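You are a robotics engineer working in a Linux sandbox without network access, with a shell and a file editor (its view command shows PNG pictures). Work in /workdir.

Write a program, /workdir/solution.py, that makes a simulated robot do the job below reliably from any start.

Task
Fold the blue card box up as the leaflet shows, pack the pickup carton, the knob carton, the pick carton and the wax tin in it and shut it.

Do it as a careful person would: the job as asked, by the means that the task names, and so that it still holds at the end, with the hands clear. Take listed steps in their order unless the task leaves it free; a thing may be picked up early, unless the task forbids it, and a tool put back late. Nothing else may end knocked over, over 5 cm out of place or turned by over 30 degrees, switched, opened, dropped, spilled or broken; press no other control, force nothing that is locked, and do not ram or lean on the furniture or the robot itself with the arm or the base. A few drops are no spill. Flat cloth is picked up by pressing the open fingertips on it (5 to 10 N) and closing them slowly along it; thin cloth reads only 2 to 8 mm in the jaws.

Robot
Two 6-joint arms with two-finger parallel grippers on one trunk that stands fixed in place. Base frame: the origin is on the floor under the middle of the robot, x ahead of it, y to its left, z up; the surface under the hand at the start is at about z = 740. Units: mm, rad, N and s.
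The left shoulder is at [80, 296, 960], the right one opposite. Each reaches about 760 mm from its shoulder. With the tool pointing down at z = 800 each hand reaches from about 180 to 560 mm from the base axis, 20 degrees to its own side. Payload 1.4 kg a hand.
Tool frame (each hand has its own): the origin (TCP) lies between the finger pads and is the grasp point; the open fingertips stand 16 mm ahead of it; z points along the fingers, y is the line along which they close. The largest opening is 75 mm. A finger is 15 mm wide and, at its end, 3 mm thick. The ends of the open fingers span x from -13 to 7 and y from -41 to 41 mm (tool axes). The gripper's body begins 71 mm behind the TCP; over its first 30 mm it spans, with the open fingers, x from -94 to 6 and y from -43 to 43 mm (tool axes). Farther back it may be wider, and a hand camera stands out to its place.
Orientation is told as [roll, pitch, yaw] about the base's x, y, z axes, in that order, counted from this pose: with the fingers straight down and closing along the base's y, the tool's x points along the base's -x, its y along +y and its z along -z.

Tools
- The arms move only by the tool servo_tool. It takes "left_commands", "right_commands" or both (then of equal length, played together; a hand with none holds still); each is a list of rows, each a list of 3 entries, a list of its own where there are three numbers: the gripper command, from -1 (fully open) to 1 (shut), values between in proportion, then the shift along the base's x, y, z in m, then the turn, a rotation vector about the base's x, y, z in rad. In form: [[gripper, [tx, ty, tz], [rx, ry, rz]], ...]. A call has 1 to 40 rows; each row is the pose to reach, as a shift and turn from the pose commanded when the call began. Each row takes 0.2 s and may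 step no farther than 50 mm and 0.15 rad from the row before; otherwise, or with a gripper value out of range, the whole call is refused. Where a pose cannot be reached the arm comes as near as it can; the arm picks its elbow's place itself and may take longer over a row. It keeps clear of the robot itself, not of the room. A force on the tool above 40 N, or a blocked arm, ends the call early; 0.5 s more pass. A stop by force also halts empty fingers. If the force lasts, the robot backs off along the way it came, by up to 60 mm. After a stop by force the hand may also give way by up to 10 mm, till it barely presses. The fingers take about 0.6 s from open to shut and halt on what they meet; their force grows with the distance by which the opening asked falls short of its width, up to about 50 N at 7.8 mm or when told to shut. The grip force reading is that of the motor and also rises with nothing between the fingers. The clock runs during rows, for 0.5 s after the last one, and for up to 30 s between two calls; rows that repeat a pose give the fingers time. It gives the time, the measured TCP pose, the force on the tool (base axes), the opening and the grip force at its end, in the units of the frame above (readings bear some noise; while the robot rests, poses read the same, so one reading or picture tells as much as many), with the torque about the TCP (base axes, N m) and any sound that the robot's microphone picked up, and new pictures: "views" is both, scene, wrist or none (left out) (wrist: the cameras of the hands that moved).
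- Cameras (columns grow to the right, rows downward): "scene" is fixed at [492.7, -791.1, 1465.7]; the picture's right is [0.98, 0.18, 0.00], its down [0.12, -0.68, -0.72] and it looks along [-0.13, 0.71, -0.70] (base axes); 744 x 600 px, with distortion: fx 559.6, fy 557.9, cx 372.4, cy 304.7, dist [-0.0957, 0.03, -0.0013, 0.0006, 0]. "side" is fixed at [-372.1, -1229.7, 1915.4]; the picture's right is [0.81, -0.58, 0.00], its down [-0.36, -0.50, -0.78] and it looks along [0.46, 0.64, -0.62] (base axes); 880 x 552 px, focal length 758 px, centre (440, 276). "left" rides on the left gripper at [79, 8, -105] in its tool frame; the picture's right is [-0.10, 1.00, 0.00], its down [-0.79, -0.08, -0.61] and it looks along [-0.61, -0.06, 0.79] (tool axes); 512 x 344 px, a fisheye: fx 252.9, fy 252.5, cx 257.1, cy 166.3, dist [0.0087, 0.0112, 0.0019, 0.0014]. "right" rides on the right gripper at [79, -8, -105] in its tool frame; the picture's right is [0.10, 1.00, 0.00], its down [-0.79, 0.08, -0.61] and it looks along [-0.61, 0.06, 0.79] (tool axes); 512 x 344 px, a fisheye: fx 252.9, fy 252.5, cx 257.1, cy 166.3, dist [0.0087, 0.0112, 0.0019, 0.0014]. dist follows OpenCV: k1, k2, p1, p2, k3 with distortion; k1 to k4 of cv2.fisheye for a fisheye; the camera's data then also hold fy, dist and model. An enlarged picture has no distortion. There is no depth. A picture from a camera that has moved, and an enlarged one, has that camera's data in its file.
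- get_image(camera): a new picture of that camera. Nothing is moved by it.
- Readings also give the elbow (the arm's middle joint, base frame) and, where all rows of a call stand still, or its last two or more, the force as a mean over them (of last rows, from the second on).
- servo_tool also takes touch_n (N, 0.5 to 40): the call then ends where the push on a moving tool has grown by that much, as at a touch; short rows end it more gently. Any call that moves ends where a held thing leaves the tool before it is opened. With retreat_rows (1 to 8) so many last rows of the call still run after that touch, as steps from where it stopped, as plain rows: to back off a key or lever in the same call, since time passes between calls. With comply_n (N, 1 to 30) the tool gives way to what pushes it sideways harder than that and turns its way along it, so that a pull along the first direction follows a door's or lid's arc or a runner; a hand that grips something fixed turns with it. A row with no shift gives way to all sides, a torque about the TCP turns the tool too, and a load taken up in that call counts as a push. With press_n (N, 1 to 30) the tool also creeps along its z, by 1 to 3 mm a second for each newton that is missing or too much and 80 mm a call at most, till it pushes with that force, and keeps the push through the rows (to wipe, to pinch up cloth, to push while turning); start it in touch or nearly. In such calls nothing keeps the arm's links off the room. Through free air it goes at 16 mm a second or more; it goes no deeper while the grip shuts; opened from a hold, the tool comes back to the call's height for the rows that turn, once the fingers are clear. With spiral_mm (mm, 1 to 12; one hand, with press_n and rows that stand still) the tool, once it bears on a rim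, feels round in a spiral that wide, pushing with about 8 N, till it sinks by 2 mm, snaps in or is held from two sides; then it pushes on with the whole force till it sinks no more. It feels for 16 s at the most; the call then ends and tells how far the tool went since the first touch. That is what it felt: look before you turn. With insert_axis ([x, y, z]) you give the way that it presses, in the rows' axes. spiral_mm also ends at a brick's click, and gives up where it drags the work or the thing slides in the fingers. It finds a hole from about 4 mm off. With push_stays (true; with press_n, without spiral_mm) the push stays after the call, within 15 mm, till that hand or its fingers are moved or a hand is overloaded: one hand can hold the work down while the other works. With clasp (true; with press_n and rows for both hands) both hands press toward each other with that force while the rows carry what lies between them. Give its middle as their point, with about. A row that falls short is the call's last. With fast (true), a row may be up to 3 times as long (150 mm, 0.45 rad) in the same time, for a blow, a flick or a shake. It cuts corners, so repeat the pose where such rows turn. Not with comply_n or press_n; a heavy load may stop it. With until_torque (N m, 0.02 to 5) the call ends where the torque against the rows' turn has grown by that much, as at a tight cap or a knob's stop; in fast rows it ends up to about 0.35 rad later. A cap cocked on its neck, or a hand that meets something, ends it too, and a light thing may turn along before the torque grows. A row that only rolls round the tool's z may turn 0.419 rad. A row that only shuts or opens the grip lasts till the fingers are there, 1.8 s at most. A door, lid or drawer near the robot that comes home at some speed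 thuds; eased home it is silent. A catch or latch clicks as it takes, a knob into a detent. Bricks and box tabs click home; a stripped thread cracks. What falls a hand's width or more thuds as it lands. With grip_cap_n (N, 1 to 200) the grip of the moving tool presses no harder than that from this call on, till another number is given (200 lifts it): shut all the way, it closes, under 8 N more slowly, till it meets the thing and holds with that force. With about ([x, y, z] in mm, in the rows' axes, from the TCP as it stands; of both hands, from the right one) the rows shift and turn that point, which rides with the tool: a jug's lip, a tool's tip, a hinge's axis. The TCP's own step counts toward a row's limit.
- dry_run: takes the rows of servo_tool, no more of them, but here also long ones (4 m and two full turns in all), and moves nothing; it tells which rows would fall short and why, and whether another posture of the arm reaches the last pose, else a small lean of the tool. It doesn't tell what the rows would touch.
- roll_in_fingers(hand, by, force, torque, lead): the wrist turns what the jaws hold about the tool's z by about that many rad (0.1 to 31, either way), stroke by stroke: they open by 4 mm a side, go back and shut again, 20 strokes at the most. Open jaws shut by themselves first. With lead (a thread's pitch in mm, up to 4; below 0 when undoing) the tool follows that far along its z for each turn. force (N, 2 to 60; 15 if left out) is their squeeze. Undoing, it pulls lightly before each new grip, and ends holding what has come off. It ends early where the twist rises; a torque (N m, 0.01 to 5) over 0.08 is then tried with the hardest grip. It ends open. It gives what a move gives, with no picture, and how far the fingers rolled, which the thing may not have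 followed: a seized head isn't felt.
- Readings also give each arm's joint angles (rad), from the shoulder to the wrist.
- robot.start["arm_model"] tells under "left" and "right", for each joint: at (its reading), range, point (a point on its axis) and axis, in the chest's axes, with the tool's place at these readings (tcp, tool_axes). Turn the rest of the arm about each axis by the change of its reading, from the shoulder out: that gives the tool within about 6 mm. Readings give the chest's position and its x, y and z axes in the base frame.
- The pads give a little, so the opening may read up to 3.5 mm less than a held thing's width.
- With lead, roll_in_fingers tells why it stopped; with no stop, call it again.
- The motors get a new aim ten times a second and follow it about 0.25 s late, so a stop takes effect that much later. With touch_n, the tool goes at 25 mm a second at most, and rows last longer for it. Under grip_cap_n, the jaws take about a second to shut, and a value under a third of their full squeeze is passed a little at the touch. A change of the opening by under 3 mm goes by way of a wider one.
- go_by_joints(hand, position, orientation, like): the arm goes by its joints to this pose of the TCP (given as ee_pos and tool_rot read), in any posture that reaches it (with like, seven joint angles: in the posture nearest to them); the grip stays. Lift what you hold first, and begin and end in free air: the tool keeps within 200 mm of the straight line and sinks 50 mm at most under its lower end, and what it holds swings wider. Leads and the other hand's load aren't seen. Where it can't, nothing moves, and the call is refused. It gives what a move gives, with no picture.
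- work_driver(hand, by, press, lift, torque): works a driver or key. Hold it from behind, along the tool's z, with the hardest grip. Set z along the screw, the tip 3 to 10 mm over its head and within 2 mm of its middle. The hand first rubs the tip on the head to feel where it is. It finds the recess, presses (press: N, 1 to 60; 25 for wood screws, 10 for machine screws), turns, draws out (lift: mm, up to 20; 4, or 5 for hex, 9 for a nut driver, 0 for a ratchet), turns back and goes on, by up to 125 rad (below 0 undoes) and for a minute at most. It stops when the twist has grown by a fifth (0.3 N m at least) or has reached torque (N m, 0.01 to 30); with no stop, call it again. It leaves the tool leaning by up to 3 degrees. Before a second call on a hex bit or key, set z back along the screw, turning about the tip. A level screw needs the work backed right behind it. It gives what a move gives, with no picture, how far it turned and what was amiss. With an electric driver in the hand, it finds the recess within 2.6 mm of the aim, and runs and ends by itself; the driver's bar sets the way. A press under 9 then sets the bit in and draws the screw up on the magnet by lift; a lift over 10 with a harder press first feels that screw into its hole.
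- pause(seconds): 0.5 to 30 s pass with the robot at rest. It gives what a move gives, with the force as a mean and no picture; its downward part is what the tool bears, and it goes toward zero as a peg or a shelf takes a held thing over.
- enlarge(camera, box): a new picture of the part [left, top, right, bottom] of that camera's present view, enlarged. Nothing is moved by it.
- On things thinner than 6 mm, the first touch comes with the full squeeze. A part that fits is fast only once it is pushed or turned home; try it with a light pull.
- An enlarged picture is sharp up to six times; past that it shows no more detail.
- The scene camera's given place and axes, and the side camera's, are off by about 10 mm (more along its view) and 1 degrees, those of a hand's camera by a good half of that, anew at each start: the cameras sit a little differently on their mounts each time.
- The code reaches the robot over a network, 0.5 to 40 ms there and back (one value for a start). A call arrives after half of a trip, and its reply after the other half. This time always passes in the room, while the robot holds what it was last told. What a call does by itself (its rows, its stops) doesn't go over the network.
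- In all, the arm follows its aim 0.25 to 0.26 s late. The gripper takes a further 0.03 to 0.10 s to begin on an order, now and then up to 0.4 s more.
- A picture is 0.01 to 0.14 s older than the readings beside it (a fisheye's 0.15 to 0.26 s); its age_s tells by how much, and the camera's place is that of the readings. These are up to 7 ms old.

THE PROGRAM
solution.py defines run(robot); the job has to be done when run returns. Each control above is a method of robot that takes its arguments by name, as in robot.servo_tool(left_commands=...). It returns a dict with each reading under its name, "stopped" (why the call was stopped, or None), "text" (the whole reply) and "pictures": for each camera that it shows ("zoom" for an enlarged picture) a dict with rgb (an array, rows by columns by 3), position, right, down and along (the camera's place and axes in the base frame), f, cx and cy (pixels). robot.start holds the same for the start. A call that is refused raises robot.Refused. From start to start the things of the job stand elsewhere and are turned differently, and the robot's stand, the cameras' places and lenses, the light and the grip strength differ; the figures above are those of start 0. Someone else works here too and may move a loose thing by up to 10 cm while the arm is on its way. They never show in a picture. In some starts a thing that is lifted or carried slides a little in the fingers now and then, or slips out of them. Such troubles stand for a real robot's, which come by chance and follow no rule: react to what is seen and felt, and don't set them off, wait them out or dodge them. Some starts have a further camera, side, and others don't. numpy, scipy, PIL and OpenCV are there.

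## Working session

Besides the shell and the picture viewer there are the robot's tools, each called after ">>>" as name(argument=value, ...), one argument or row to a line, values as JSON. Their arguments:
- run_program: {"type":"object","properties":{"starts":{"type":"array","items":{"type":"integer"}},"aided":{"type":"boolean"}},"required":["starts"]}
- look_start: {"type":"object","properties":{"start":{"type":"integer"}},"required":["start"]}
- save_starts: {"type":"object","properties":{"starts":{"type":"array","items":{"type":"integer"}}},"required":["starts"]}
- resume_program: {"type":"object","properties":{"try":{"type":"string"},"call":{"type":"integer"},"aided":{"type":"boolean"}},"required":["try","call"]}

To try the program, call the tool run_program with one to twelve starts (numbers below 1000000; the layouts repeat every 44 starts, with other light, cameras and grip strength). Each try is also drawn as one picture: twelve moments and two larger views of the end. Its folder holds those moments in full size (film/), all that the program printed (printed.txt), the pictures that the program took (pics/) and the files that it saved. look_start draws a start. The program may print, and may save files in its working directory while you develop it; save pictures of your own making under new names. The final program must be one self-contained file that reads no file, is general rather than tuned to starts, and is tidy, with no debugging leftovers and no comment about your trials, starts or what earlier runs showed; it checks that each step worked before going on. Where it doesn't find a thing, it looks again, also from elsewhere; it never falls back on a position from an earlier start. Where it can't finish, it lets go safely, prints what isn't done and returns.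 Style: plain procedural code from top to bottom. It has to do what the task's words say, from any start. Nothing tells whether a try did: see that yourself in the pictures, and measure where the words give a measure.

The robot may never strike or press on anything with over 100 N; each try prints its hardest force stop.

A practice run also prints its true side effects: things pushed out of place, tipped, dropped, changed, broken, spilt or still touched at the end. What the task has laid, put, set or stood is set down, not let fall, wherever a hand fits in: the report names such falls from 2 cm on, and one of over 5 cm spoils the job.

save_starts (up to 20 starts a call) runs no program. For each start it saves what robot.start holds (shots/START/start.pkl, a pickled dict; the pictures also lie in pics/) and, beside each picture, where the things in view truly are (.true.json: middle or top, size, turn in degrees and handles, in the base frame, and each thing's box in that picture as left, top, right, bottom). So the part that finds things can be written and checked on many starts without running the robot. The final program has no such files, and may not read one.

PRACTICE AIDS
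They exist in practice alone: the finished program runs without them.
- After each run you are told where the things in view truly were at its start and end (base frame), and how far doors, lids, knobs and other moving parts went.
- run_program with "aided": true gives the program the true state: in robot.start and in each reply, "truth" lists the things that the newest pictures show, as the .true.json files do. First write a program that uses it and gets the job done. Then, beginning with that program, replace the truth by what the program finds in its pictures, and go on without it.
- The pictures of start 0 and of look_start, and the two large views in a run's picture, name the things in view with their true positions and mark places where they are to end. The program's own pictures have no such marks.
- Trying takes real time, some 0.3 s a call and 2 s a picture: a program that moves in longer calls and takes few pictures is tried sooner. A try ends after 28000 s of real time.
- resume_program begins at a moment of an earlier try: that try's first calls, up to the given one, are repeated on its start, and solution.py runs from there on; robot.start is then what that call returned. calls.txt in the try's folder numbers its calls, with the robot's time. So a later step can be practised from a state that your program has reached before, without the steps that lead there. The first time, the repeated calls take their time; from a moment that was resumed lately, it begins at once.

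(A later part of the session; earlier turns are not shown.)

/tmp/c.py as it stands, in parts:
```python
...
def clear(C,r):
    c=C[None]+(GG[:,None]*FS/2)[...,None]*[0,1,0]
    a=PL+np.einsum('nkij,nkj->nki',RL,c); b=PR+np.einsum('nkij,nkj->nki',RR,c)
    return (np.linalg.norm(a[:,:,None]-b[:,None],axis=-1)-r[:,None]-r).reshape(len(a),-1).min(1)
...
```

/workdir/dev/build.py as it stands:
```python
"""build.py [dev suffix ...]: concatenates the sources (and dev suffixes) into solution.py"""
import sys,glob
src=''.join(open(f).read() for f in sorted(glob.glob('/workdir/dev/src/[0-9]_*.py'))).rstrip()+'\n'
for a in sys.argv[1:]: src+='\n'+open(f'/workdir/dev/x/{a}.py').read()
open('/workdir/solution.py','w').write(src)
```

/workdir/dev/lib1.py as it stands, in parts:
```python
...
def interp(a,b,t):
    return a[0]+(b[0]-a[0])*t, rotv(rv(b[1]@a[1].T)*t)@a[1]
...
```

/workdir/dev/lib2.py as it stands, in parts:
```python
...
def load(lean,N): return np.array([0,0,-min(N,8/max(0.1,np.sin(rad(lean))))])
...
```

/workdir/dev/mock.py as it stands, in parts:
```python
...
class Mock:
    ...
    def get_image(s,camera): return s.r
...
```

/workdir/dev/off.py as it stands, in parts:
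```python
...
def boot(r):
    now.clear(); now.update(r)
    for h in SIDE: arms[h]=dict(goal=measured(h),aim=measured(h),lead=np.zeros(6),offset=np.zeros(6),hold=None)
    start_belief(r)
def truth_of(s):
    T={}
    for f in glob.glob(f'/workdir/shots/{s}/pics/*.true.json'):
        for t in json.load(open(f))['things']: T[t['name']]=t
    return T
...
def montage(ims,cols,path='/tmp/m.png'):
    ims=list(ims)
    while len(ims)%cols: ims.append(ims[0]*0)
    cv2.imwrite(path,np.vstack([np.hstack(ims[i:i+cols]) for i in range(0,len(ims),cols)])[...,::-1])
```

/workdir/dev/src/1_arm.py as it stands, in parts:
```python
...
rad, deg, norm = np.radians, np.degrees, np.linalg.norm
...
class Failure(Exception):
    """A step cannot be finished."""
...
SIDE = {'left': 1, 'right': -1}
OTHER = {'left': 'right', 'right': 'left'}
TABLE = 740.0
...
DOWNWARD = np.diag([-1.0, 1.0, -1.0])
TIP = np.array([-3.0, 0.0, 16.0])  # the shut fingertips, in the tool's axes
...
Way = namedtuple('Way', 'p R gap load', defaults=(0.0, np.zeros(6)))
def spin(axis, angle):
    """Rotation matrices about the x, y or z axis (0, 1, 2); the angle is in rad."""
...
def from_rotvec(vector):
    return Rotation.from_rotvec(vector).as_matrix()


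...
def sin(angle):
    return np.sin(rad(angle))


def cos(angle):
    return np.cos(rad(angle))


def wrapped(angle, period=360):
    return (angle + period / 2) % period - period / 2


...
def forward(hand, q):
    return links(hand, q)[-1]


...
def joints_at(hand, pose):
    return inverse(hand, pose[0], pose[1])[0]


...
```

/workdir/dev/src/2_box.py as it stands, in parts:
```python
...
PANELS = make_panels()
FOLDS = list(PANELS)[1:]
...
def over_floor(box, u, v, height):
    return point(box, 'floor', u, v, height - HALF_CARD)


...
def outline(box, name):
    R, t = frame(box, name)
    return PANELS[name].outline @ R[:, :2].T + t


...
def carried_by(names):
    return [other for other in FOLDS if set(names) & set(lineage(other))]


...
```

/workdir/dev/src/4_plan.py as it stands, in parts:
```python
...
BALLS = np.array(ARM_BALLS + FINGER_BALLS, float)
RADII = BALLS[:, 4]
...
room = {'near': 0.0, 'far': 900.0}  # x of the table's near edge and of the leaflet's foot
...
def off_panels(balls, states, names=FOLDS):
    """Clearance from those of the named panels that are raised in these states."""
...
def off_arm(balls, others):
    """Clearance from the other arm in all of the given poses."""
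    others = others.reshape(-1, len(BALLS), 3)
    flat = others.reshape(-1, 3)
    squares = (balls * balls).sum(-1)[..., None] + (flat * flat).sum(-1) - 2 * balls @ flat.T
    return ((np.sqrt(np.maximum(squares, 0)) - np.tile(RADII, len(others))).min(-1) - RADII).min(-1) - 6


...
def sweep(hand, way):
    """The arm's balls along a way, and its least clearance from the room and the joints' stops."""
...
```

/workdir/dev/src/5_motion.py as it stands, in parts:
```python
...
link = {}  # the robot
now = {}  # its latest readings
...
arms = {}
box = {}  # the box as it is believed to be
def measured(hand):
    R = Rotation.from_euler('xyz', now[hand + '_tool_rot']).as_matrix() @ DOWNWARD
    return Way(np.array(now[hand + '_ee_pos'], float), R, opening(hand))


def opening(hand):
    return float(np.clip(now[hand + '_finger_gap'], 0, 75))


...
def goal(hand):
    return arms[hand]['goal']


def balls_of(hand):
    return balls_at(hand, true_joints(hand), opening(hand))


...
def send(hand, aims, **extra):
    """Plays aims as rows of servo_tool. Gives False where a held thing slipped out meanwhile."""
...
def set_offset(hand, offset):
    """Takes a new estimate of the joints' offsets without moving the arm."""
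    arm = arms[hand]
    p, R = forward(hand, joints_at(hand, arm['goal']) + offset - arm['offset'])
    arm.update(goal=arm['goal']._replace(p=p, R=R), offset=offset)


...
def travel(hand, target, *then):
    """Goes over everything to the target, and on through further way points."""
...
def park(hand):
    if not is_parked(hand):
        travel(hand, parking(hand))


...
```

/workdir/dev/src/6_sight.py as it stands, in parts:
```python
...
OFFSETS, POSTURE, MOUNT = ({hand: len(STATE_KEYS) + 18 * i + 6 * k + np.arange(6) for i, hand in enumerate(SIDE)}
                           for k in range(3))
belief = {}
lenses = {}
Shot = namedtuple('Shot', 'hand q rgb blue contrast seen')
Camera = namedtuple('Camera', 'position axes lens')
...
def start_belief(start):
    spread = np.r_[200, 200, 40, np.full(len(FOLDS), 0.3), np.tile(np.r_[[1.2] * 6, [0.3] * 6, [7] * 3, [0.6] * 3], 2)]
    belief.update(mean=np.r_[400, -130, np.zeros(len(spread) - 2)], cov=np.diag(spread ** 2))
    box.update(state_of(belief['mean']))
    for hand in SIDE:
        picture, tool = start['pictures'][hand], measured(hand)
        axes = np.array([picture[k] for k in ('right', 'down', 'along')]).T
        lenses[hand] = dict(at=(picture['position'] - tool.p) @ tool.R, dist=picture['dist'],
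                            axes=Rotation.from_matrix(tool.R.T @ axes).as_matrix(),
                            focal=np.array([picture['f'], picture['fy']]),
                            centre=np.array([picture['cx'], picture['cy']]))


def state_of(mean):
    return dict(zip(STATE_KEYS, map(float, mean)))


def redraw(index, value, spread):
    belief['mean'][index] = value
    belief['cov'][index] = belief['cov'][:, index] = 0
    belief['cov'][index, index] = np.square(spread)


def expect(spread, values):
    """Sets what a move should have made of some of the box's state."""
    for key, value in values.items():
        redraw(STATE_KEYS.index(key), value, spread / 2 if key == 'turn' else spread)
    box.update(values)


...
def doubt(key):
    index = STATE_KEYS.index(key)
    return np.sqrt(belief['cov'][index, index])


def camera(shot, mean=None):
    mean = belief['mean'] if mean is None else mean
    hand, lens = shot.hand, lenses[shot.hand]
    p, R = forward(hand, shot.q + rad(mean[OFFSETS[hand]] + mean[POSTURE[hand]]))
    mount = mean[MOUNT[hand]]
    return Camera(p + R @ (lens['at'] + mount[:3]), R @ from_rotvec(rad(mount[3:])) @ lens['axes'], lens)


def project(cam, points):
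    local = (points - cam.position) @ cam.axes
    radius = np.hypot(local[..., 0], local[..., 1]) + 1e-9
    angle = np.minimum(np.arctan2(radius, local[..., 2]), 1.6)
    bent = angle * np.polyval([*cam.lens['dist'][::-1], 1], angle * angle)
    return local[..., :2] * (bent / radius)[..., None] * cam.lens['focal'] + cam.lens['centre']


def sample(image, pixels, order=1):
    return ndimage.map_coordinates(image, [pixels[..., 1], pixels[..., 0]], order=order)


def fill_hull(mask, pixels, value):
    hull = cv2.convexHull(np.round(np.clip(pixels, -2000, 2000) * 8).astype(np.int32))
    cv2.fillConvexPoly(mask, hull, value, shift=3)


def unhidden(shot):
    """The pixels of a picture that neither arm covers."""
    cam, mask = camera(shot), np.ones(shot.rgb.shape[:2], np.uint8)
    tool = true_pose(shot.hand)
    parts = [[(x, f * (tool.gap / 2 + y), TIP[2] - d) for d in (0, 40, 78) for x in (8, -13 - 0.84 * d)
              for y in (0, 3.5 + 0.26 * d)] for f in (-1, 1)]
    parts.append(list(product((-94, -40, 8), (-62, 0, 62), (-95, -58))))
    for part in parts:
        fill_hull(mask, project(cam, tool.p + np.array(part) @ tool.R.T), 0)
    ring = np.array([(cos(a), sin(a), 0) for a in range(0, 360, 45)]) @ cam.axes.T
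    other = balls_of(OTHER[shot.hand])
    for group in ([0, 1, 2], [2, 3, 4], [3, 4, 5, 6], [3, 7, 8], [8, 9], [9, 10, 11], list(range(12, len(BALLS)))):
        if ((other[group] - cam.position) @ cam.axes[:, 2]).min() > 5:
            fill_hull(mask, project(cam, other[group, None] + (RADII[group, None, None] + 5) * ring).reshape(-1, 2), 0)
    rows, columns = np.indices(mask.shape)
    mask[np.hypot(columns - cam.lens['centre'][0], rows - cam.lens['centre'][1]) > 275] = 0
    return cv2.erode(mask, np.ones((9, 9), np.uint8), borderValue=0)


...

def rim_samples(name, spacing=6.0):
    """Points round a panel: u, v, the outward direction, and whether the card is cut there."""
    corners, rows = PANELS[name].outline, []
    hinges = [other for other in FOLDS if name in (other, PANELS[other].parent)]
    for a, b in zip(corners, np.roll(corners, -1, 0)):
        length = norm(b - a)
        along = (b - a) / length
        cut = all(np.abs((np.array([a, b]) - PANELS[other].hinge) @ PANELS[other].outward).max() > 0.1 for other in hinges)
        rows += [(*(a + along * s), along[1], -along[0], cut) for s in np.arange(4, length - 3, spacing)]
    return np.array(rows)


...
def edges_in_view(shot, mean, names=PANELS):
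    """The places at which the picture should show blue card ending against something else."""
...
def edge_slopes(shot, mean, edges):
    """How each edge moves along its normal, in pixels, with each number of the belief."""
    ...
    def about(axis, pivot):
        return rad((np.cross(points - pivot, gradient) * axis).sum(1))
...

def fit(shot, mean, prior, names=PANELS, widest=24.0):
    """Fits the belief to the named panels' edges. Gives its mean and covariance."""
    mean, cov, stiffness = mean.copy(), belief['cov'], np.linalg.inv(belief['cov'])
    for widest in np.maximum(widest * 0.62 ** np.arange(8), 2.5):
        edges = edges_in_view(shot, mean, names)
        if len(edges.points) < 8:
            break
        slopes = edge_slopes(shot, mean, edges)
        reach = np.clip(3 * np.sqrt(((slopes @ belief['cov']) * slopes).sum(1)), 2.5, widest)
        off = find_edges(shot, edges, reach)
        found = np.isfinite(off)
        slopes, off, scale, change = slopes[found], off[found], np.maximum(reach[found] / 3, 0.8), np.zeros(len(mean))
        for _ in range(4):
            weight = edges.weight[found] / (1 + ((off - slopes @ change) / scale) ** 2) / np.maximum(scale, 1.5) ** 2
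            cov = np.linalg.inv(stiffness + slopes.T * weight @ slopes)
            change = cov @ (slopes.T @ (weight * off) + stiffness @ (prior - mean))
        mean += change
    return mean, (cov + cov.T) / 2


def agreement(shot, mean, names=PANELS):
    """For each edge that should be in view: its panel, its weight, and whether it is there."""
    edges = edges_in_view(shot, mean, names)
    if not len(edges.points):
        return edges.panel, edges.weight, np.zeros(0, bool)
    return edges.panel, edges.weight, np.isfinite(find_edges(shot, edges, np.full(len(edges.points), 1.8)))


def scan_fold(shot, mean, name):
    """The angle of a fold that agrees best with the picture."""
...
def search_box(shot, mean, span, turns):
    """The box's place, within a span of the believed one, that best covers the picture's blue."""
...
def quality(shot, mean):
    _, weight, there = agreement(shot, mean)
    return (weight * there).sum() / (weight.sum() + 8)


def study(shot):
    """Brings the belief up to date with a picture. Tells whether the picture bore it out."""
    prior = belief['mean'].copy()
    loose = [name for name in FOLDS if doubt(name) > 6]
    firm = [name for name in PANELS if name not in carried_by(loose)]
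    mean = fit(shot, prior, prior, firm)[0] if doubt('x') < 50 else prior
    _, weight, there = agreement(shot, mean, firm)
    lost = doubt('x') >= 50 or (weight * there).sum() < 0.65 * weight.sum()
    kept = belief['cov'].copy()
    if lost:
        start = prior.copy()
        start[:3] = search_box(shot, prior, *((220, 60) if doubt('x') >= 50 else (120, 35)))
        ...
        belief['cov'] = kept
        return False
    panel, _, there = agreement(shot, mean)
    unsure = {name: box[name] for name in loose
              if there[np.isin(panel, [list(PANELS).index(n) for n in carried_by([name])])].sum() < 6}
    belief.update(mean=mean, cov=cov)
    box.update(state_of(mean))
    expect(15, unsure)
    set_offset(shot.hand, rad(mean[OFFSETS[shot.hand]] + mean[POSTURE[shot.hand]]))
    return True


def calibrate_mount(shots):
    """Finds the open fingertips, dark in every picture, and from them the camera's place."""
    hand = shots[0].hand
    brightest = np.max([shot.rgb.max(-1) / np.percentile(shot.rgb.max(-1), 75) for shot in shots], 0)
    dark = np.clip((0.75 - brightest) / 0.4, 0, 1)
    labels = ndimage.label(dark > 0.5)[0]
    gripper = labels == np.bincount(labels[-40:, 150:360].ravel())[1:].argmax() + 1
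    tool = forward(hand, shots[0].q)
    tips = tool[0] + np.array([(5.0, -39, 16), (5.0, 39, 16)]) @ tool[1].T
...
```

View /tmp/m.png

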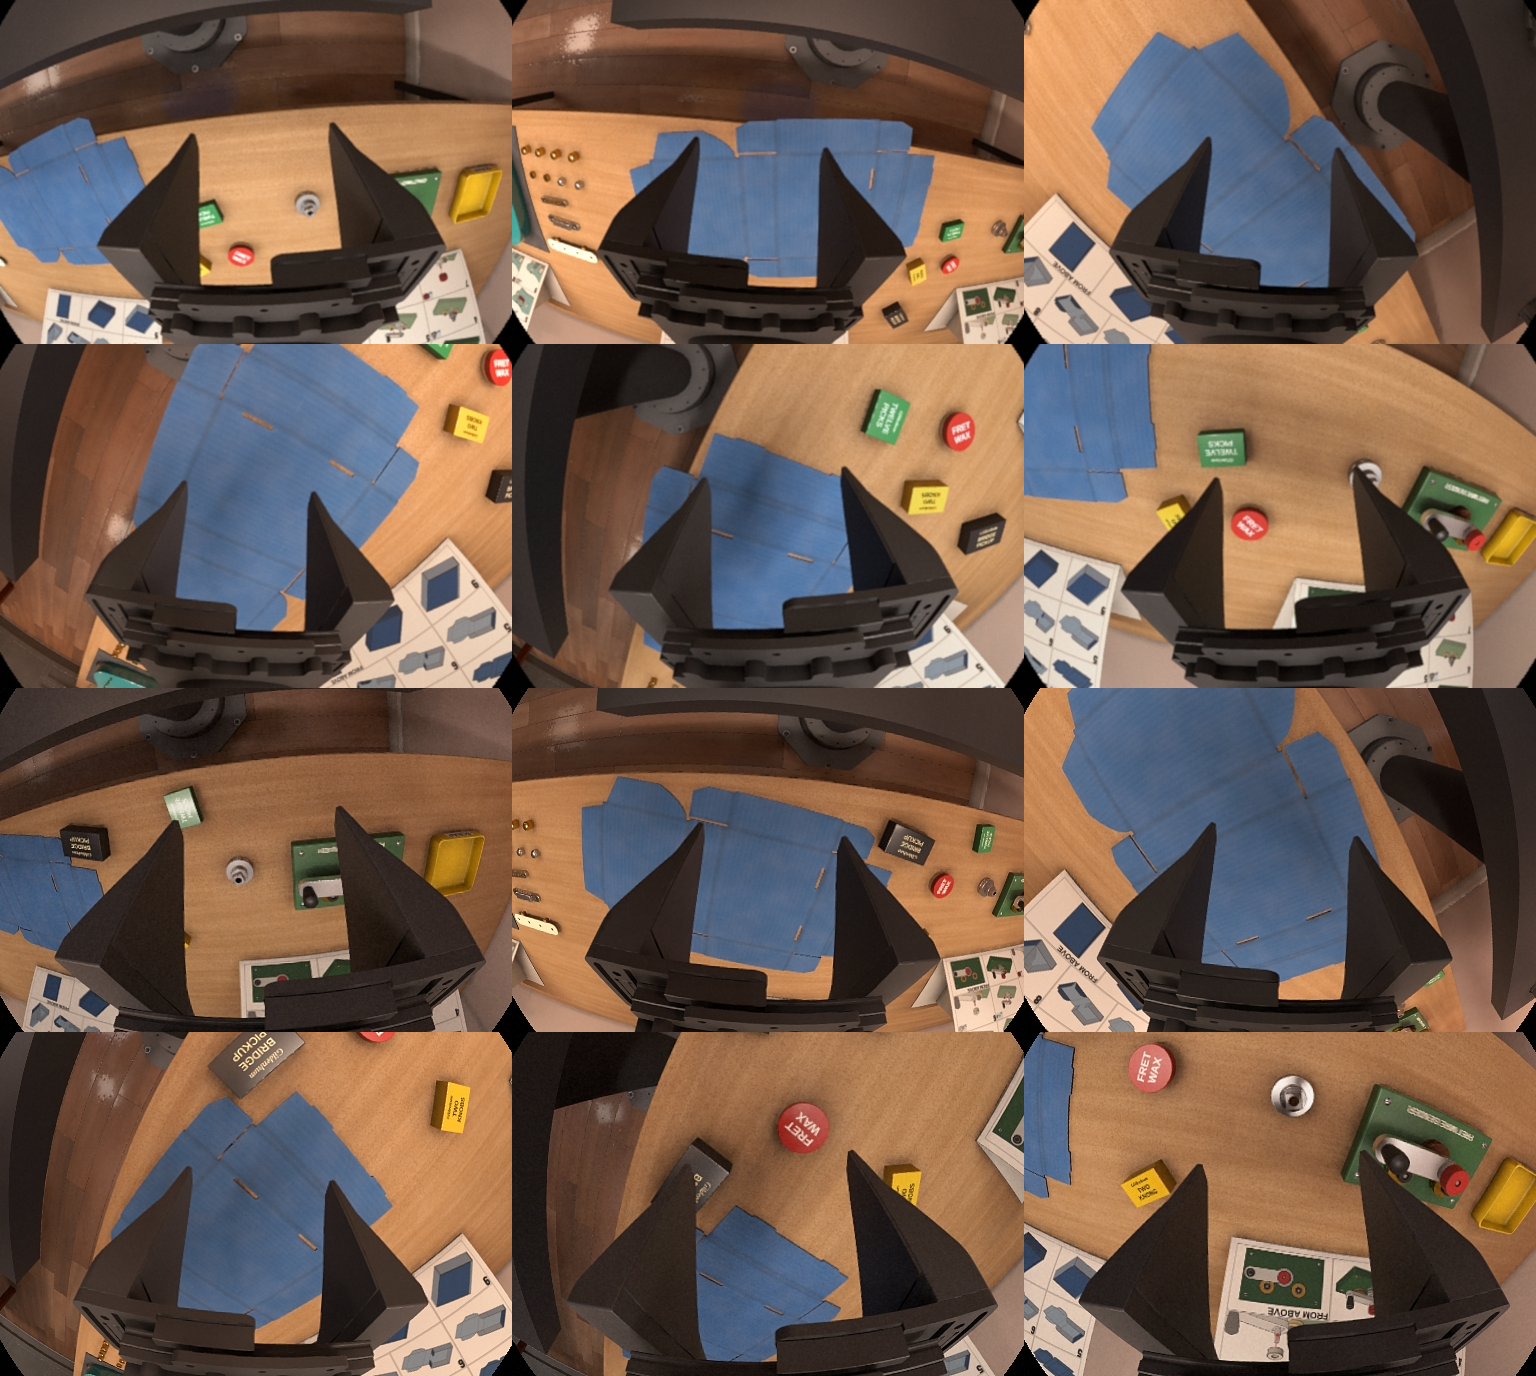

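```bash
cd /workdir/dev/src; python3 - <<'E'
import re
s=open('6_sight.py').read()
s=s.replace("Shot = namedtuple('Shot', 'hand q rgb blue contrast seen')",
"""# A picture: the arm's joints and opening, the other arm's balls, the pixels that neither arm
# covers, the colours, their blueness (1 on the card, 0 or less on all else) and its contrast.
Shot = namedtuple('Shot', 'hand q gap others seen rgb blue contrast', defaults=[None] * 4)""")
a=s.index('def unhidden'); b=s.index('def rim_samples')
s=s[:a]+'''def masked(shot):
    """The shot with the pixels marked that neither arm covers."""
    cam = camera(shot)
    mask = cam.lens['circle'].copy()
    p, R = seen_from(shot)
    parts = [[(x, f * (shot.gap / 2 + y), TIP[2] - d) for d in (0, 40, 78) for x in (8, -13 - 0.84 * d)
              for y in (0, 3.5 + 0.26 * d)] for f in (-1, 1)]
    parts.append(list(product((-94, -40, 8), (-62, 0, 62), (-95, -58))))
    for part in parts:
        fill_hull(mask, project(cam, p + np.array(part) @ R.T), 0)
    ring = np.array([(cos(a), sin(a), 0) for a in range(0, 360, 45)]) @ cam.axes.T
    for group in ([0, 1, 2], [2, 3, 4], [3, 4, 5, 6], [3, 7, 8], [8, 9], [9, 10, 11], list(range(12, len(BALLS)))):
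        if ((shot.others[group] - cam.position) @ cam.axes[:, 2]).min() > 5:
            hull = shot.others[group, None] + (RADII[group, None, None] + 5) * ring
            fill_hull(mask, project(cam, hull).reshape(-1, 2), 0)
    return shot._replace(seen=cv2.erode(mask, np.ones((9, 9), np.uint8), borderValue=0))


def make_shot(hand, picture):
    rgb = cv2.GaussianBlur(picture['rgb'].astype(np.float32), (0, 0), 0.7)
    blue = (rgb[..., 2] - rgb[..., 0]) / (rgb.sum(-1) + 40)
    card = blue[blue > 0.1]
    return masked(Shot(hand, joints_at(hand, measured(hand)), opening(hand), balls_of(OTHER[hand]), None, rgb,
                       blue / (np.median(card) if len(card) > 500 else 0.25), rgb[..., 2] - 0.8 * rgb[..., 0]))


def take_shot(hand):
    send(hand, [arms[hand]['aim']], views='wrist')
    pictures = now['pictures'] if hand in now['pictures'] else link['robot'].get_image(camera=hand)['pictures']
    return make_shot(hand, pictures[hand])


'''+s[b:]
a=s.index('def camera'); b=s.index('def project')
s=s[:a]+'''def seen_from(shot, mean=None):
    """The tool's true pose at a shot."""
    mean = belief['mean'] if mean is None else mean
    return forward(shot.hand, shot.q + rad(mean[OFFSETS[shot.hand]] + mean[POSTURE[shot.hand]]))


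def camera(shot, mean=None):
    mean = belief['mean'] if mean is None else mean
    (p, R), lens, mount = seen_from(shot, mean), lenses[shot.hand], mean[MOUNT[shot.hand]]
    return Camera(p + R @ (lens['at'] + mount[:3]), R @ from_rotvec(rad(mount[3:])) @ lens['axes'], lens)


'''+s[b:]
s=s.replace('''        lenses[hand] = dict(at=(picture['position'] - tool.p) @ tool.R, dist=picture['dist'],
                            axes=Rotation.from_matrix(tool.R.T @ axes).as_matrix(),
                            focal=np.array([picture['f'], picture['fy']]),
                            centre=np.array([picture['cx'], picture['cy']]))
''','''        focal, centre = np.array([picture['f'], picture['fy']]), np.array([picture['cx'], picture['cy']])
        flat = (np.moveaxis(np.indices(picture['rgb'].shape[:2])[::-1], 0, -1) - centre) / focal
        bent = angle = norm(flat, axis=-1, keepdims=True) + 1e-9
        for _ in range(4):
            angle = bent / np.polyval([*picture['dist'][::-1], 1], angle * angle)
        lenses[hand] = dict(at=(picture['position'] - tool.p) @ tool.R, dist=picture['dist'], focal=focal,
                            centre=centre, axes=Rotation.from_matrix(tool.R.T @ axes).as_matrix(),
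                            rays=np.concatenate([flat / bent * np.sin(angle), np.cos(angle)], -1),
                            circle=(bent[..., 0] < 1.09).astype(np.uint8))
''')
s=s.replace('''def sample(image''','''def on_plane(cam, height):
    """For each pixel, the x and y at which its ray is this high over the table."""
    rays = cam.lens['rays'] @ cam.axes.T
    return cam.position[:2] + rays[..., :2] * (TABLE + height - cam.position[2]) / np.minimum(rays[..., 2:], -0.01)


def sample(image''')
s=s.replace('''    """Brings the belief up to date with a picture. Tells whether the picture bore it out."""
''','''    """Brings the belief up to date with a picture. Tells whether the picture bore it out."""
    redraw(POSTURE[shot.hand], 0, 0.3 + 0.06 * norm(goal(shot.hand).load[:3]))
''')
s=s.replace('''    set_offset(shot.hand, rad(mean[OFFSETS[shot.hand]] + mean[POSTURE[shot.hand]]))
''','')
a=s.index('def calibrate_mount')
s=s[:a]+'''def fingertips_in(shot, expected):
    """The pixels of the open fingers' dark tips, or None where the background is dark too."""
    bright = shot.rgb.max(-1)
    dark = np.clip((0.75 - bright / np.percentile(bright, 75)) / 0.4, 0, 1)
    labels = ndimage.label(dark > 0.5)[0]
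    gripper = labels == np.bincount(labels[-40:, 150:360].ravel(), minlength=2)[1:].argmax() + 1
    found = []
    for column, row in np.round(expected).astype(int):
        window = np.s_[row - 45:row + 55, column - 45:column + 45]
        part = dark[window] * ndimage.binary_dilation(gripper[window], iterations=2)
        widths = part.sum(1)
        top = np.argmax(widths > 2.5)
        if not 0 < top < 90 or widths[top + 8] > 18:
            return None
        middle = (part[top:top + 2] * np.arange(90)).sum() / widths[top:top + 2].sum()
        found += [column - 45 + middle, row - 45 + np.interp(2.5, widths[top - 1:top + 1], [top - 1, top])]
    return found


def calibrate_mount(shots):
    """Takes the camera's place on its hand from where it shows the open fingertips."""
    index, mean = MOUNT[shots[0].hand], belief['mean']
    p, R = seen_from(shots[0])
    tips = p + np.array([(6.5, -39, 16), (6.5, 39, 16)]) @ R.T

    def pixels(change):
        trial = mean.copy()
        trial[index] += change
        return project(camera(shots[0], trial), tips).ravel()
    found = [pair for pair in (fingertips_in(shot, pixels(0).reshape(2, 2)) for shot in shots) if pair]
    if not found:
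        return
    cov = belief['cov'][np.ix_(index, index)]
    for _ in range(4):
        slopes = np.array([(pixels(0.01 * e) - pixels(0)) / 0.01 for e in np.eye(6)]).T
        gain = cov @ slopes.T @ np.linalg.inv(slopes @ cov @ slopes.T + 0.6 ** 2 * np.eye(4))
        mean[index] = gain @ (np.median(found, 0) - pixels(0) + slopes @ mean[index])
    belief['cov'][np.ix_(index, index)] = cov - gain @ slopes @ cov


'''
open('6_sight.py','w').write(s)
E
cat > 7_table.py <<'E'
# ---------------------------------------------------------------- seeing the table and the spares

# Length, width and height of each spare, and its place in the box: u, v and turn.
Item = namedtuple('Item', 'length width height slot')
ITEMS = {'pickup carton': Item(82, 46, 26, (8, 0, -90)), 'knob carton': Item(56, 36, 24, (64, 5, -90)),
         'pick carton': Item(50, 38, 18, (-52, 28, 0)), 'wax tin': Item(47, 47, 19, (-52, -33, 0))}
items = {}  # x, y and turn of the spares that are still on the table

CELL = 4.0
MAP_CORNER = np.array([60.0, -780.0])
MAP = np.stack(np.meshgrid(MAP_CORNER[0] + CELL * np.arange(200), MAP_CORNER[1] + CELL * np.arange(350)), -1)


def item_outline(name, place):
    item = ITEMS[name]
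    if item.length == item.width:
        corners = np.array([(cos(a), sin(a)) for a in range(0, 360, 20)])
    else:
        corners = np.array([(-1, -1), (1, -1), (1, 1), (-1, 1)])
    return corners * [item.length / 2, item.width / 2] @ spin(2, rad(place[2]))[:2, :2].T + place[:2]


def covered(outlines):
    """The map's cells under these convex outlines."""
    cells = np.zeros(MAP.shape[:2], np.uint8)
    for corners in outlines:
        fill_hull(cells, (corners[:, :2] - MAP_CORNER) / CELL, 1)
    return cells > 0


def footprint(states):
    return covered(outline(state, name) for state in states for name in PANELS)


def distance_to(cells):
    return CELL * np.minimum(cv2.distanceTransform((~cells).astype(np.uint8), cv2.DIST_L2, 5), 100)


def on_map(values, points):
    return sample(values, (points[..., :2] - MAP_CORNER) / CELL)


def things(but=None):
    """The cells taken by all that lies about, but for the box and the named spare."""
    return room['clutter'] | covered(item_outline(name, place) for name, place in items.items() if name != but)


def hues(shot):
    """Against the table's colour, as logarithms: green over red, blue over red, and brightness."""
    logs = np.log(shot.rgb + 6)
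    hue = np.stack([logs[..., 1] - logs[..., 0], logs[..., 2] - logs[..., 0], logs.max(-1)], -1)
    x, y = np.moveaxis(on_plane(camera(shot), 0), -1, 0)
    wood = (shot.seen > 0) & (x > room['near'] + 10) & (x < room['far']) & (np.abs(y + 100) < 450) & (hue[..., 1] < -0.3)
    lens = lenses[shot.hand]
    if wood.sum() > 12000 or 'wood' not in lens:
        lens['wood'] = np.median(hue[wood if wood.any() else shot.seen > 0], 0)
    return np.moveaxis(hue - lens['wood'], -1, 0)


def coloured(name, green, blue, bright):
    """The pixels that have a spare's colour, glare included."""
    if name == 'pickup carton':
        return (blue > 0.12) & (blue < 1.0) & (np.abs(green - 0.35 * blue) < 0.2) & (bright < 0.7 * blue - 0.55)
    if name == 'knob carton':
        return (green - 0.45 * blue > 0.2) & (blue < 0.1) & (green < 0.4)
    if name == 'pick carton':
        return (green > 0.35) & (green - 0.6 * blue > 0.05) & (blue - green < 0.35)
    return green - 0.45 * blue < -0.25


def silhouette(cam, name, place, base):
    corners = item_outline(name, place)
    return project(cam, np.array([(*c, TABLE + base + z) for c in corners for z in (0, ITEMS[name].height)]))


def fit_item(shot, name, patch, place, base):
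    """Fits a spare's silhouette to a patch of pixels. Gives how well it fits, and the place."""
    cam = camera(shot)
    rows, columns = np.nonzero(patch)
    pad = int(0.6 * max(np.ptp(rows), np.ptp(columns))) + 4
    corner = np.maximum([columns.min() - pad, rows.min() - pad], 0)
    window = np.s_[corner[1]:rows.max() + pad, corner[0]:columns.max() + pad]
    zoom = max(1, 80 // pad)
    own, seen = (cv2.resize(m[window].astype(np.uint8), None, fx=zoom, fy=zoom, interpolation=cv2.INTER_NEAREST)
                 for m in (patch, shot.seen))

    def overlap(trial):
        mask = np.zeros_like(own)
        fill_hull(mask, (silhouette(cam, name, trial, base) - corner + 0.5) * zoom - 0.5, 1)
        whole, shown, common = (cv2.countNonZero(m) for m in (mask, mask & seen, mask & own))
        return common / (shown + cv2.countNonZero(own) - common) - 0.15 * (1 - shown / max(whole, 1))
    place = max((np.r_[place, turn] for turn in range(0, 180, 15)), key=overlap)
    for step in (6, 6, 3, 3, 1.5, 1.5, 0.7):
        for axis in np.diag([1, 1, 1.5]):
            place = max((place + k * step * axis for k in (0, -1, 1)), key=overlap)
    return overlap(place), place


def find_item(shot, name, base=0.0):
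    """How well the picture shows this spare, from 0 to 1, and where."""
    cam, item = camera(shot), ITEMS[name]
    ground = on_plane(cam, base + 0.7 * item.height)
    table = (shot.seen > 0) & (ground[..., 0] > room['near'] - 10) & (norm(ground - cam.position[:2], axis=-1) < 560)
    mask = cv2.morphologyEx((coloured(name, *hues(shot)) & table).astype(np.uint8), cv2.MORPH_CLOSE, np.ones((3, 3)))
    mask = cv2.morphologyEx(ndimage.binary_fill_holes(mask).astype(np.uint8), cv2.MORPH_OPEN, np.ones((4, 4)))
    count, labels, stats, _ = cv2.connectedComponentsWithStats(mask & shot.seen)
    best = (0.0, None)
    for label in range(1, count):
        if stats[label, cv2.CC_STAT_AREA] > 80:
            patch = labels == label
            place = ground[patch].mean(0)
            area = cv2.contourArea(cv2.convexHull(silhouette(cam, name, np.r_[place, 0], base).astype(np.float32)))
            if 0.4 < stats[label, cv2.CC_STAT_AREA] / area < 1.5:
                best = max(best, fit_item(shot, name, patch, place, base), key=lambda found: found[0])
    return best


def map_table(shots):
    """Finds the table's near edge, the leaflet's foot, the spares and all else that lies about."""
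    room.update(near=box['x'] - 100, far=box['x'] + 160)
    ground = np.dstack([MAP, np.full(MAP.shape[:2], TABLE)])
    weights, brightness, odd = [], [], []
    for shot in shots:
        cam, (green, blue, bright) = camera(shot), hues(shot)
        pixels = project(cam, ground)
        weights.append(sample(shot.seen, pixels, 0) * (norm(ground - cam.position, axis=-1) / 300) ** -4)
        brightness.append(sample(bright, pixels))
        other = (np.abs(green) > 0.17) | (np.abs(blue) > 0.28) | (bright < -1.0)
        odd.append(sample((other & (shot.blue < 0.4)).astype(np.float32), pixels))
    total = np.sum(weights, 0)
    brightness, odd = (np.sum(np.multiply(weights, values), 0) / (total + 1e-9) for values in (brightness, odd))
    x, y = MAP[0, :, 0], MAP[:, 0, 1]
    step = np.where((total[:, 4:] > 0) & (total[:, :-4] > 0), np.clip(brightness[:, 4:] - brightness[:, :-4], -1, 1), 0)
    room['near'] = x[2 + np.argmax(step[np.abs(y + 100) < 350].mean(0) * (x[2:-2] < box['x'] - 80))]
    items.clear()
    for name in ITEMS:
        rating, place = max((find_item(shot, name) for shot in shots), key=lambda found: found[0])
        if rating > 0.6:
            items[name] = place
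    own = distance_to(footprint([box]) | covered(item_outline(name, place) for name, place in items.items()))
    clutter = ((odd > 0.55) | (total == 0)) & (own > 12) & (MAP[..., 0] > room['near'] + 12)
    room['clutter'] = ndimage.binary_opening(clutter, np.ones((2, 2)))
    taken = room['clutter'][np.abs(y - box['y']) < 200].mean(0)
    room['far'] = x[np.argmax((taken > 0.4) & (x > box['x'] + 100) | (x == x[-1]))]


E
cat > /tmp/t3.py <<'E'
exec(open('/workdir/dev/off.py').read())
ims=[]
for s in (1,3,5,7,10,12,13,18):
    L=pickle.load(open(f'/workdir/runs/085_start{s}/survey.pkl','rb')); T=truth_of(s); boot(L[0]); shots=[]; t0=time.time()
    for r in L[1:]:
        now.update(r); shots.append(make_shot(r['hand'],r['pictures'][r['hand']]))
    for h in SIDE: calibrate_mount([x for x in shots if x.hand==h])
    shots=sorted(map(masked,shots),key=lambda x:-((x.blue>.5)*x.seen).sum())
    ok=[int(study(x)) for x in shots]
    for h in SIDE: redraw(POSTURE[h],0,.3)
    b=T['blue card box']; t1=time.time(); map_table(shots)
    print(s,ok,'box err',np.r_[box['x']-b['centre'][0],box['y']-b['centre'][1],wrapped(box['turn']-b['yaw']-180)],'sd',np.array([doubt(k) for k in('x','y','turn')]),room['near'],room['far'],f'{t1-t0:.1f} {time.time()-t1:.1f}s')
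    for n in ITEMS: print('   ',n,(items[n][:2]-T[n]['centre'][:2],round(wrapped(items[n][2]-T[n]['yaw'],180))) if n in items else None,np.array([100*find_item(x,n)[0] for x in shots]).round())
    im=np.zeros(MAP.shape[:2]+(3,),np.uint8); im[room['clutter']]=(200,200,200); im[footprint([box])]=(0,0,255); im[things()&~room['clutter']]=(255,0,0); im[:,int((room['near']-60)/4)]=im[:,int((room['far']-60)/4)]=(0,255,0)
    ims.append(im[::-1])
montage(ims,8)
E
export OMP_NUM_THREADS=1 OPENBLAS_NUM_THREADS=1; python3 /tmp/t3.py
```

```text
1 [1, 1, 1, 1, 1, 1, 1] box err [ 0.9 -0.5 -0.3] sd [2.7 4.3 0.6] 236.0 696.0 1.1 1.0s
    pickup carton (array([17.2,  5.2]), 10) [43.  0. 40.  0. 73. 71.  0.]
    knob carton (array([4.1, 9.6]), -4) [ 0.  0. 77. 88.  0.  0. 88.]
    pick carton (array([ 7.7, -7.6]), -2) [88.  0.  0.  0.  0. 88.  0.]
    wax tin (array([3.9, 7.6]), -21) [ 0.  0. 72. 77. 60.  0.  0.]
3 [1, 1, 1, 1, 1, 1, 1] box err [-8.4 -8.  -0.9] sd [2.7 3.4 0.5] 280.0 696.0 1.0 1.0s
    pickup carton (array([ 18. , -13.6]), -16) [ 0. 50.  0.  0. 48. 62.  0.]
    knob carton (array([ 1.7, -4.2]), -1) [92. 55.  0.  0.  0. 85.  0.]
    pick carton (array([ 4.4, -7. ]), -2) [ 0. 75.  0. 78. 87. 87. 79.]
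    wax tin (array([ 7.3, -7.2]), -32) [ 0.  0.  0.  0. 81. 80.  0.]
5 [1, 1, 1, 1, 1, 1, 1] box err [10.7 -8.2 -1.3] sd [2.3 3.  0.4] 200.0 636.0 1.0 1.0s
    pickup carton (array([31.4, -4.3]), -10) [74. 27.  0.  0. 63. 33. 79.]
    knob carton (array([17. ,  2.6]), -6) [ 0.  0.  0. 91.  0.  0. 78.]
    pick carton (array([29.3, -1.7]), -2) [ 0. 50.  0.  0.  0. 85. 86.]
    wax tin (array([ 58.9, 444.3]), -90) [ 0. 67.  0. 61.  0. 64. 71.]
7 [1, 1, 1, 1, 1, 1, 1] box err [ 7.1 -3.4 -0.4] sd [2.4 2.7 0.5] 156.0 596.0 1.6 1.0s
    pickup carton (array([18.7, -9.4]), 0) [ 0. 82. 74. 74. 92. 51. 74.]
    knob carton (array([15. , -1.1]), 0) [ 0. 92.  0. 86. 79.  0. 89.]
    pick carton (array([16.3,  2. ]), -2) [ 0. 91. 84. 81. 51. 49. 85.]
    wax tin (array([8.8, 3.2]), 43) [ 0.  0. 77. 71. 39. 68. 60.]
10 [1, 1, 1, 1, 1, 1, 1] box err [-46.8 -26.2  -6.8] sd [8.5 4.6 1. ] 164.0 576.0 1.2 1.0s
    pickup carton (array([25.8,  0.6]), 2) [ 0. 81.  0.  0. 31. 71. 80.]
    knob carton (array([-10.3, -30.7]), -7) [ 0. 94. 93.  0.  0.  0. 94.]
    pick carton (array([15.6,  4.6]), 1) [ 0.  0. 81. 85. 85. 53. 51.]
    wax tin (array([15.8, 15.5]), 41) [ 0.  0.  0. 75.  0.  0. 63.]
12 [0, 1, 1, 1, 1, 1, 1] box err [-9.  -1.6  0.2] sd [2.9 4.4 0.6] 228.0 716.0 1.3 1.0s
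    pickup carton (array([-214.4,  248.7]), -71) [ 0. 30. 46.  0. 65.  0. 65.]
    knob carton (array([-5.7,  9.6]), 8) [ 0. 86.  0. 90.  0.  0.  0.]
    pick carton (array([-8.2,  2.4]), 5) [ 0. 45.  0.  0. 86.  0. 80.]
    wax tin (array([-7.3, -7.5]), -88) [ 0. 79.  0. 83. 55. 81. 85.]
13 [0, 1, 1, 1, 1, 1, 1] box err [-6.1 -4.2 -0.4] sd [3.2 3.8 0.6] 228.0 676.0 1.5 0.9s
    pickup carton (array([-4.6,  0.5]), -2) [ 0. 84. 91. 87. 77. 78.  0.]
    knob carton (array([ 1. , -0.4]), 0) [ 0. 87. 95.  0.  0. 92.  0.]
    pick carton (array([-4.5, -1. ]), -2) [ 0. 83.  0. 83. 69. 44. 68.]
    wax tin (array([-2.9, -3.2]), 27) [ 0. 72.  0. 77.  0. 87. 96.]
18 [0, 1, 1, 1, 1, 1, 1] box err [-4.2 -4.9 -0.9] sd [2.6 3.1 0.4] 112.0 656.0 1.6 1.0s
    pickup carton (array([ 13.6, -17.1]), -4) [ 0. 48. 76. 59. 41. 46. 83.]
    knob carton (array([ 8.2, -1.2]), 0) [ 0.  0.  0. 76. 94. 84. 94.]
    pick carton (array([0.6, 2.1]), 6) [ 0.  0. 79. 84. 52. 83.  0.]
    wax tin (array([ -1.3, -10.7]), 83) [ 0.  0. 44.  0. 59. 70. 90.]/tmp/t3.py:8: RuntimeWarning: overflow encountered in scalar negative
  shots=sorted(map(masked,shots),key=lambda x:-((x.blue>.5)*x.seen).sum())
```

View /tmp/m.png

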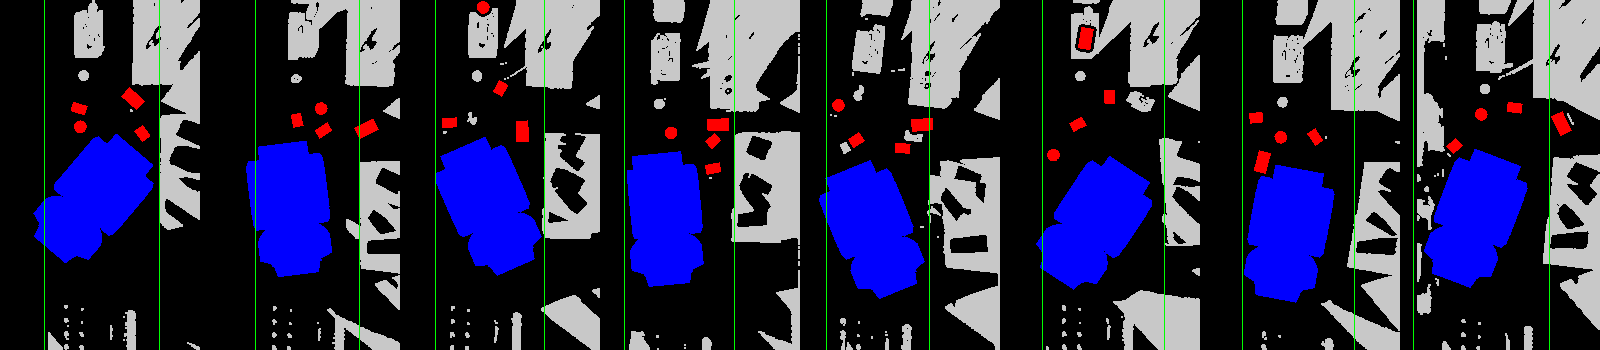

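```bash
cd /workdir/dev/src; python3 - <<'E'
s=open('6_sight.py').read()
a=s.index('def study'); b=s.index('def fingertips_in')
s=s[:a]+'''def find_again(shot, prior, names):
    """Seeks a box that isn't where it should be. Gives the fit, its prior and added doubt."""
    start, cov = prior.copy(), belief['cov']
    start[:3] = search_box(shot, prior, *((220, 60) if doubt('x') > 50 else (120, 35)))
    mean = fit(shot, start, prior, cov, names)[0]
    if doubt('x') < 50 and quality(shot, mean) > 0.7 and (mean - prior) @ np.linalg.solve(cov, mean - prior) < 40:
        return mean, prior, cov  # it was the arm that was off
    cov = cov + np.diag(np.r_[30, 30, 10, np.zeros(len(prior) - 3)] ** 2)
    return fit(shot, start, start, cov, names)[0], start, cov


def study(shot):
    """Brings the belief up to date with a picture. Tells whether the picture bore it out."""
    redraw(POSTURE[shot.hand], 0, 0.3 + 0.06 * norm(goal(shot.hand).load[:3]))
    prior, cov = belief['mean'].copy(), belief['cov'].copy()
    loose = [name for name in FOLDS if doubt(name) > 6]
    firm = [name for name in PANELS if name not in carried_by(loose)]
    mean = prior if doubt('x') > 50 else fit(shot, prior, prior, cov, firm)[0]
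    _, weight, there = agreement(shot, mean, firm)
    if doubt('x') > 50 or (weight * there).sum() < 0.7 * weight.sum():
        other = find_again(shot, prior, firm)
        if quality(shot, other[0]) > quality(shot, mean) + 0.08:
            mean, prior, cov = other
    panel, _, there = agreement(shot, mean)
    for index, name in enumerate(PANELS):  # a panel that is not where it should be is sought, too
        own = there[panel == index]
        if name != 'floor' and (name in loose or len(own) > 7 and own.mean() < 0.3):
            trial = mean.copy()
            trial[2 + index] = scan_fold(shot, mean, name)
            if name in loose or quality(shot, trial) > quality(shot, mean) + 0.03:
                mean = trial
                prior[2 + index] = mean[2 + index]
                cov[2 + index, 2 + index] += 8 ** 2
                panel, _, there = agreement(shot, mean)
    mean, cov = fit(shot, mean, prior, cov, widest=4.0)
    if quality(shot, mean) < 0.55:
        return False
    panel, _, there = agreement(shot, mean)
    unsure = {name: box[name] for name in loose
              if there[np.isin(panel, [list(PANELS).index(n) for n in carried_by([name])])].sum() < 6}
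    belief.update(mean=mean, cov=cov)
    box.update(state_of(mean))
    expect(15, unsure)
    return True


'''+s[b:]
s=s.replace('''def fit(shot, mean, prior, names=PANELS, widest=24.0):
    """Fits the belief to the named panels' edges. Gives its mean and covariance."""
    mean, cov, stiffness = mean.copy(), belief['cov'], np.linalg.inv(belief['cov'])
''','''def fit(shot, mean, prior, spread, names=PANELS, widest=24.0):
    """Fits a belief (prior, spread) to the named panels' edges. Gives its mean and covariance."""
    mean, cov, stiffness = mean.copy(), spread, np.linalg.inv(spread)
''').replace("((slopes @ belief['cov']) * slopes)","((slopes @ spread) * slopes)")
open('6_sight.py','w').write(s)
E
git -C /workdir status >/dev/null 2>&1; cat > 8_look.py <<'E'
# ---------------------------------------------------------------- looking

def viewpoint(target, height, yaw=0, pitch=0, roll=0, gap=75):
    """The pose whose camera, this high over the target, has it in the free half of its picture."""
    R = spin(2, rad(yaw)) @ spin(1, rad(pitch)) @ spin(0, rad(roll)) @ DOWNWARD
    ray = R @ [-sin(20), 0, cos(20)]
    return Way(target + ray * height / ray[2] - R @ [79, 0, -105], R, gap)


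def look(hand):
    """Takes a picture and learns from it. Gives it, and whether it bore the belief out."""
    shot = take_shot(hand)
    fits = study(shot)
    if fits:
        set_offset(hand, rad(belief['mean'][OFFSETS[hand]] + belief['mean'][POSTURE[hand]]))
    return shot, fits


def view_gain(hand, view, wanted):
    """How much of the wanted numbers' doubt a picture from this pose should take away."""
    q = joints_at(hand, view) - arms[hand]['offset']
    shot = masked(Shot(hand, q, view.gap, balls_of(OTHER[hand])))
    edges = edges_in_view(shot, belief['mean'])
    if edges.weight.sum() < 25:
        return 0
    slopes, cov = edge_slopes(shot, belief['mean'], edges), belief['cov'].copy()
    cov[POSTURE[hand]] = cov[:, POSTURE[hand]] = 0
    cov[POSTURE[hand], POSTURE[hand]] = 0.3 ** 2
    after = np.linalg.inv(np.linalg.inv(cov) + slopes.T * edges.weight @ slopes / 3 ** 2)
    return np.log(cov.diagonal()[wanted] / after.diagonal()[wanted]).sum()


def best_view(hands, targets, wanted):
    """Of some free poses drawn by lot, the one that tells most about the wanted numbers."""
    lots, rated = link['lots'], []
    for _ in range(600):
        hand, target = hands[lots.integers(len(hands))], targets[lots.integers(len(targets))]
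        view = viewpoint(target, *lots.uniform([200, -100, -30, -35], [330, 100, 20, 35]), goal(hand).gap)
        balls, least = sweep(hand, [view])
        if (least > 15 and (balls[0, :, 2] - RADII).min() > 825 and off_panels(balls, [box])[0] > 20
                and off_arm(balls, balls_of(OTHER[hand]))[0] > 15):
            far = np.abs(joints_at(hand, view) - joints_at(hand, goal(hand))).max()
            rated.append((view_gain(hand, view, wanted) / (1 + 0.12 * far), hand, view))
            if len(rated) == 30:
                break
    if not rated:
        raise Failure('no free view of the box')
    return max(rated, key=lambda option: option[0])[1:]


E
cat > ../x/survey1.py <<'E'
import pickle
def run(robot):
    link.update(robot=robot,lots=np.random.default_rng(0)); now.update(robot.start)
    for h in SIDE: arms[h]=dict(goal=measured(h),aim=measured(h),lead=np.zeros(6),offset=np.zeros(6),hold=None)
    start_belief(robot.start)
    out=[dict(now)]; shots=[]
    for hand,views in (('right',[(330,-480,0,5),(540,-330,0,-15),(330,-170,0,5)]),('left',[(330,200,0,5),(590,160,0,-18),(470,0,-20,-8)])):
        park(OTHER[hand])
        for x,y,yaw,pitch in views:
            travel(hand,viewpoint(np.array([x,y,TABLE]),340,yaw,pitch)); shots.append(take_shot(hand)); out.append({**now,'hand':hand})
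    for h in SIDE: calibrate_mount([x for x in shots if x.hand==h])
    print([study(x) for x in sorted(map(masked,shots),key=lambda x:-int(((x.blue>.5)*x.seen).sum()))])
    for hand in ('left','right'):
        park(OTHER[hand])
        for i in range(7):
            travel(*best_view([hand],[over_floor(box,0,v,0) for v in (100,-50,-220)],OFFSETS[hand])); look(hand); out.append({**now,'hand':hand})
    print(np.round([box[k] for k in ('x','y','turn')],1))
    pickle.dump(out,open('survey.pkl','wb'))
E
cd ..; python3 build.py survey1
```

```text
(no output)
```

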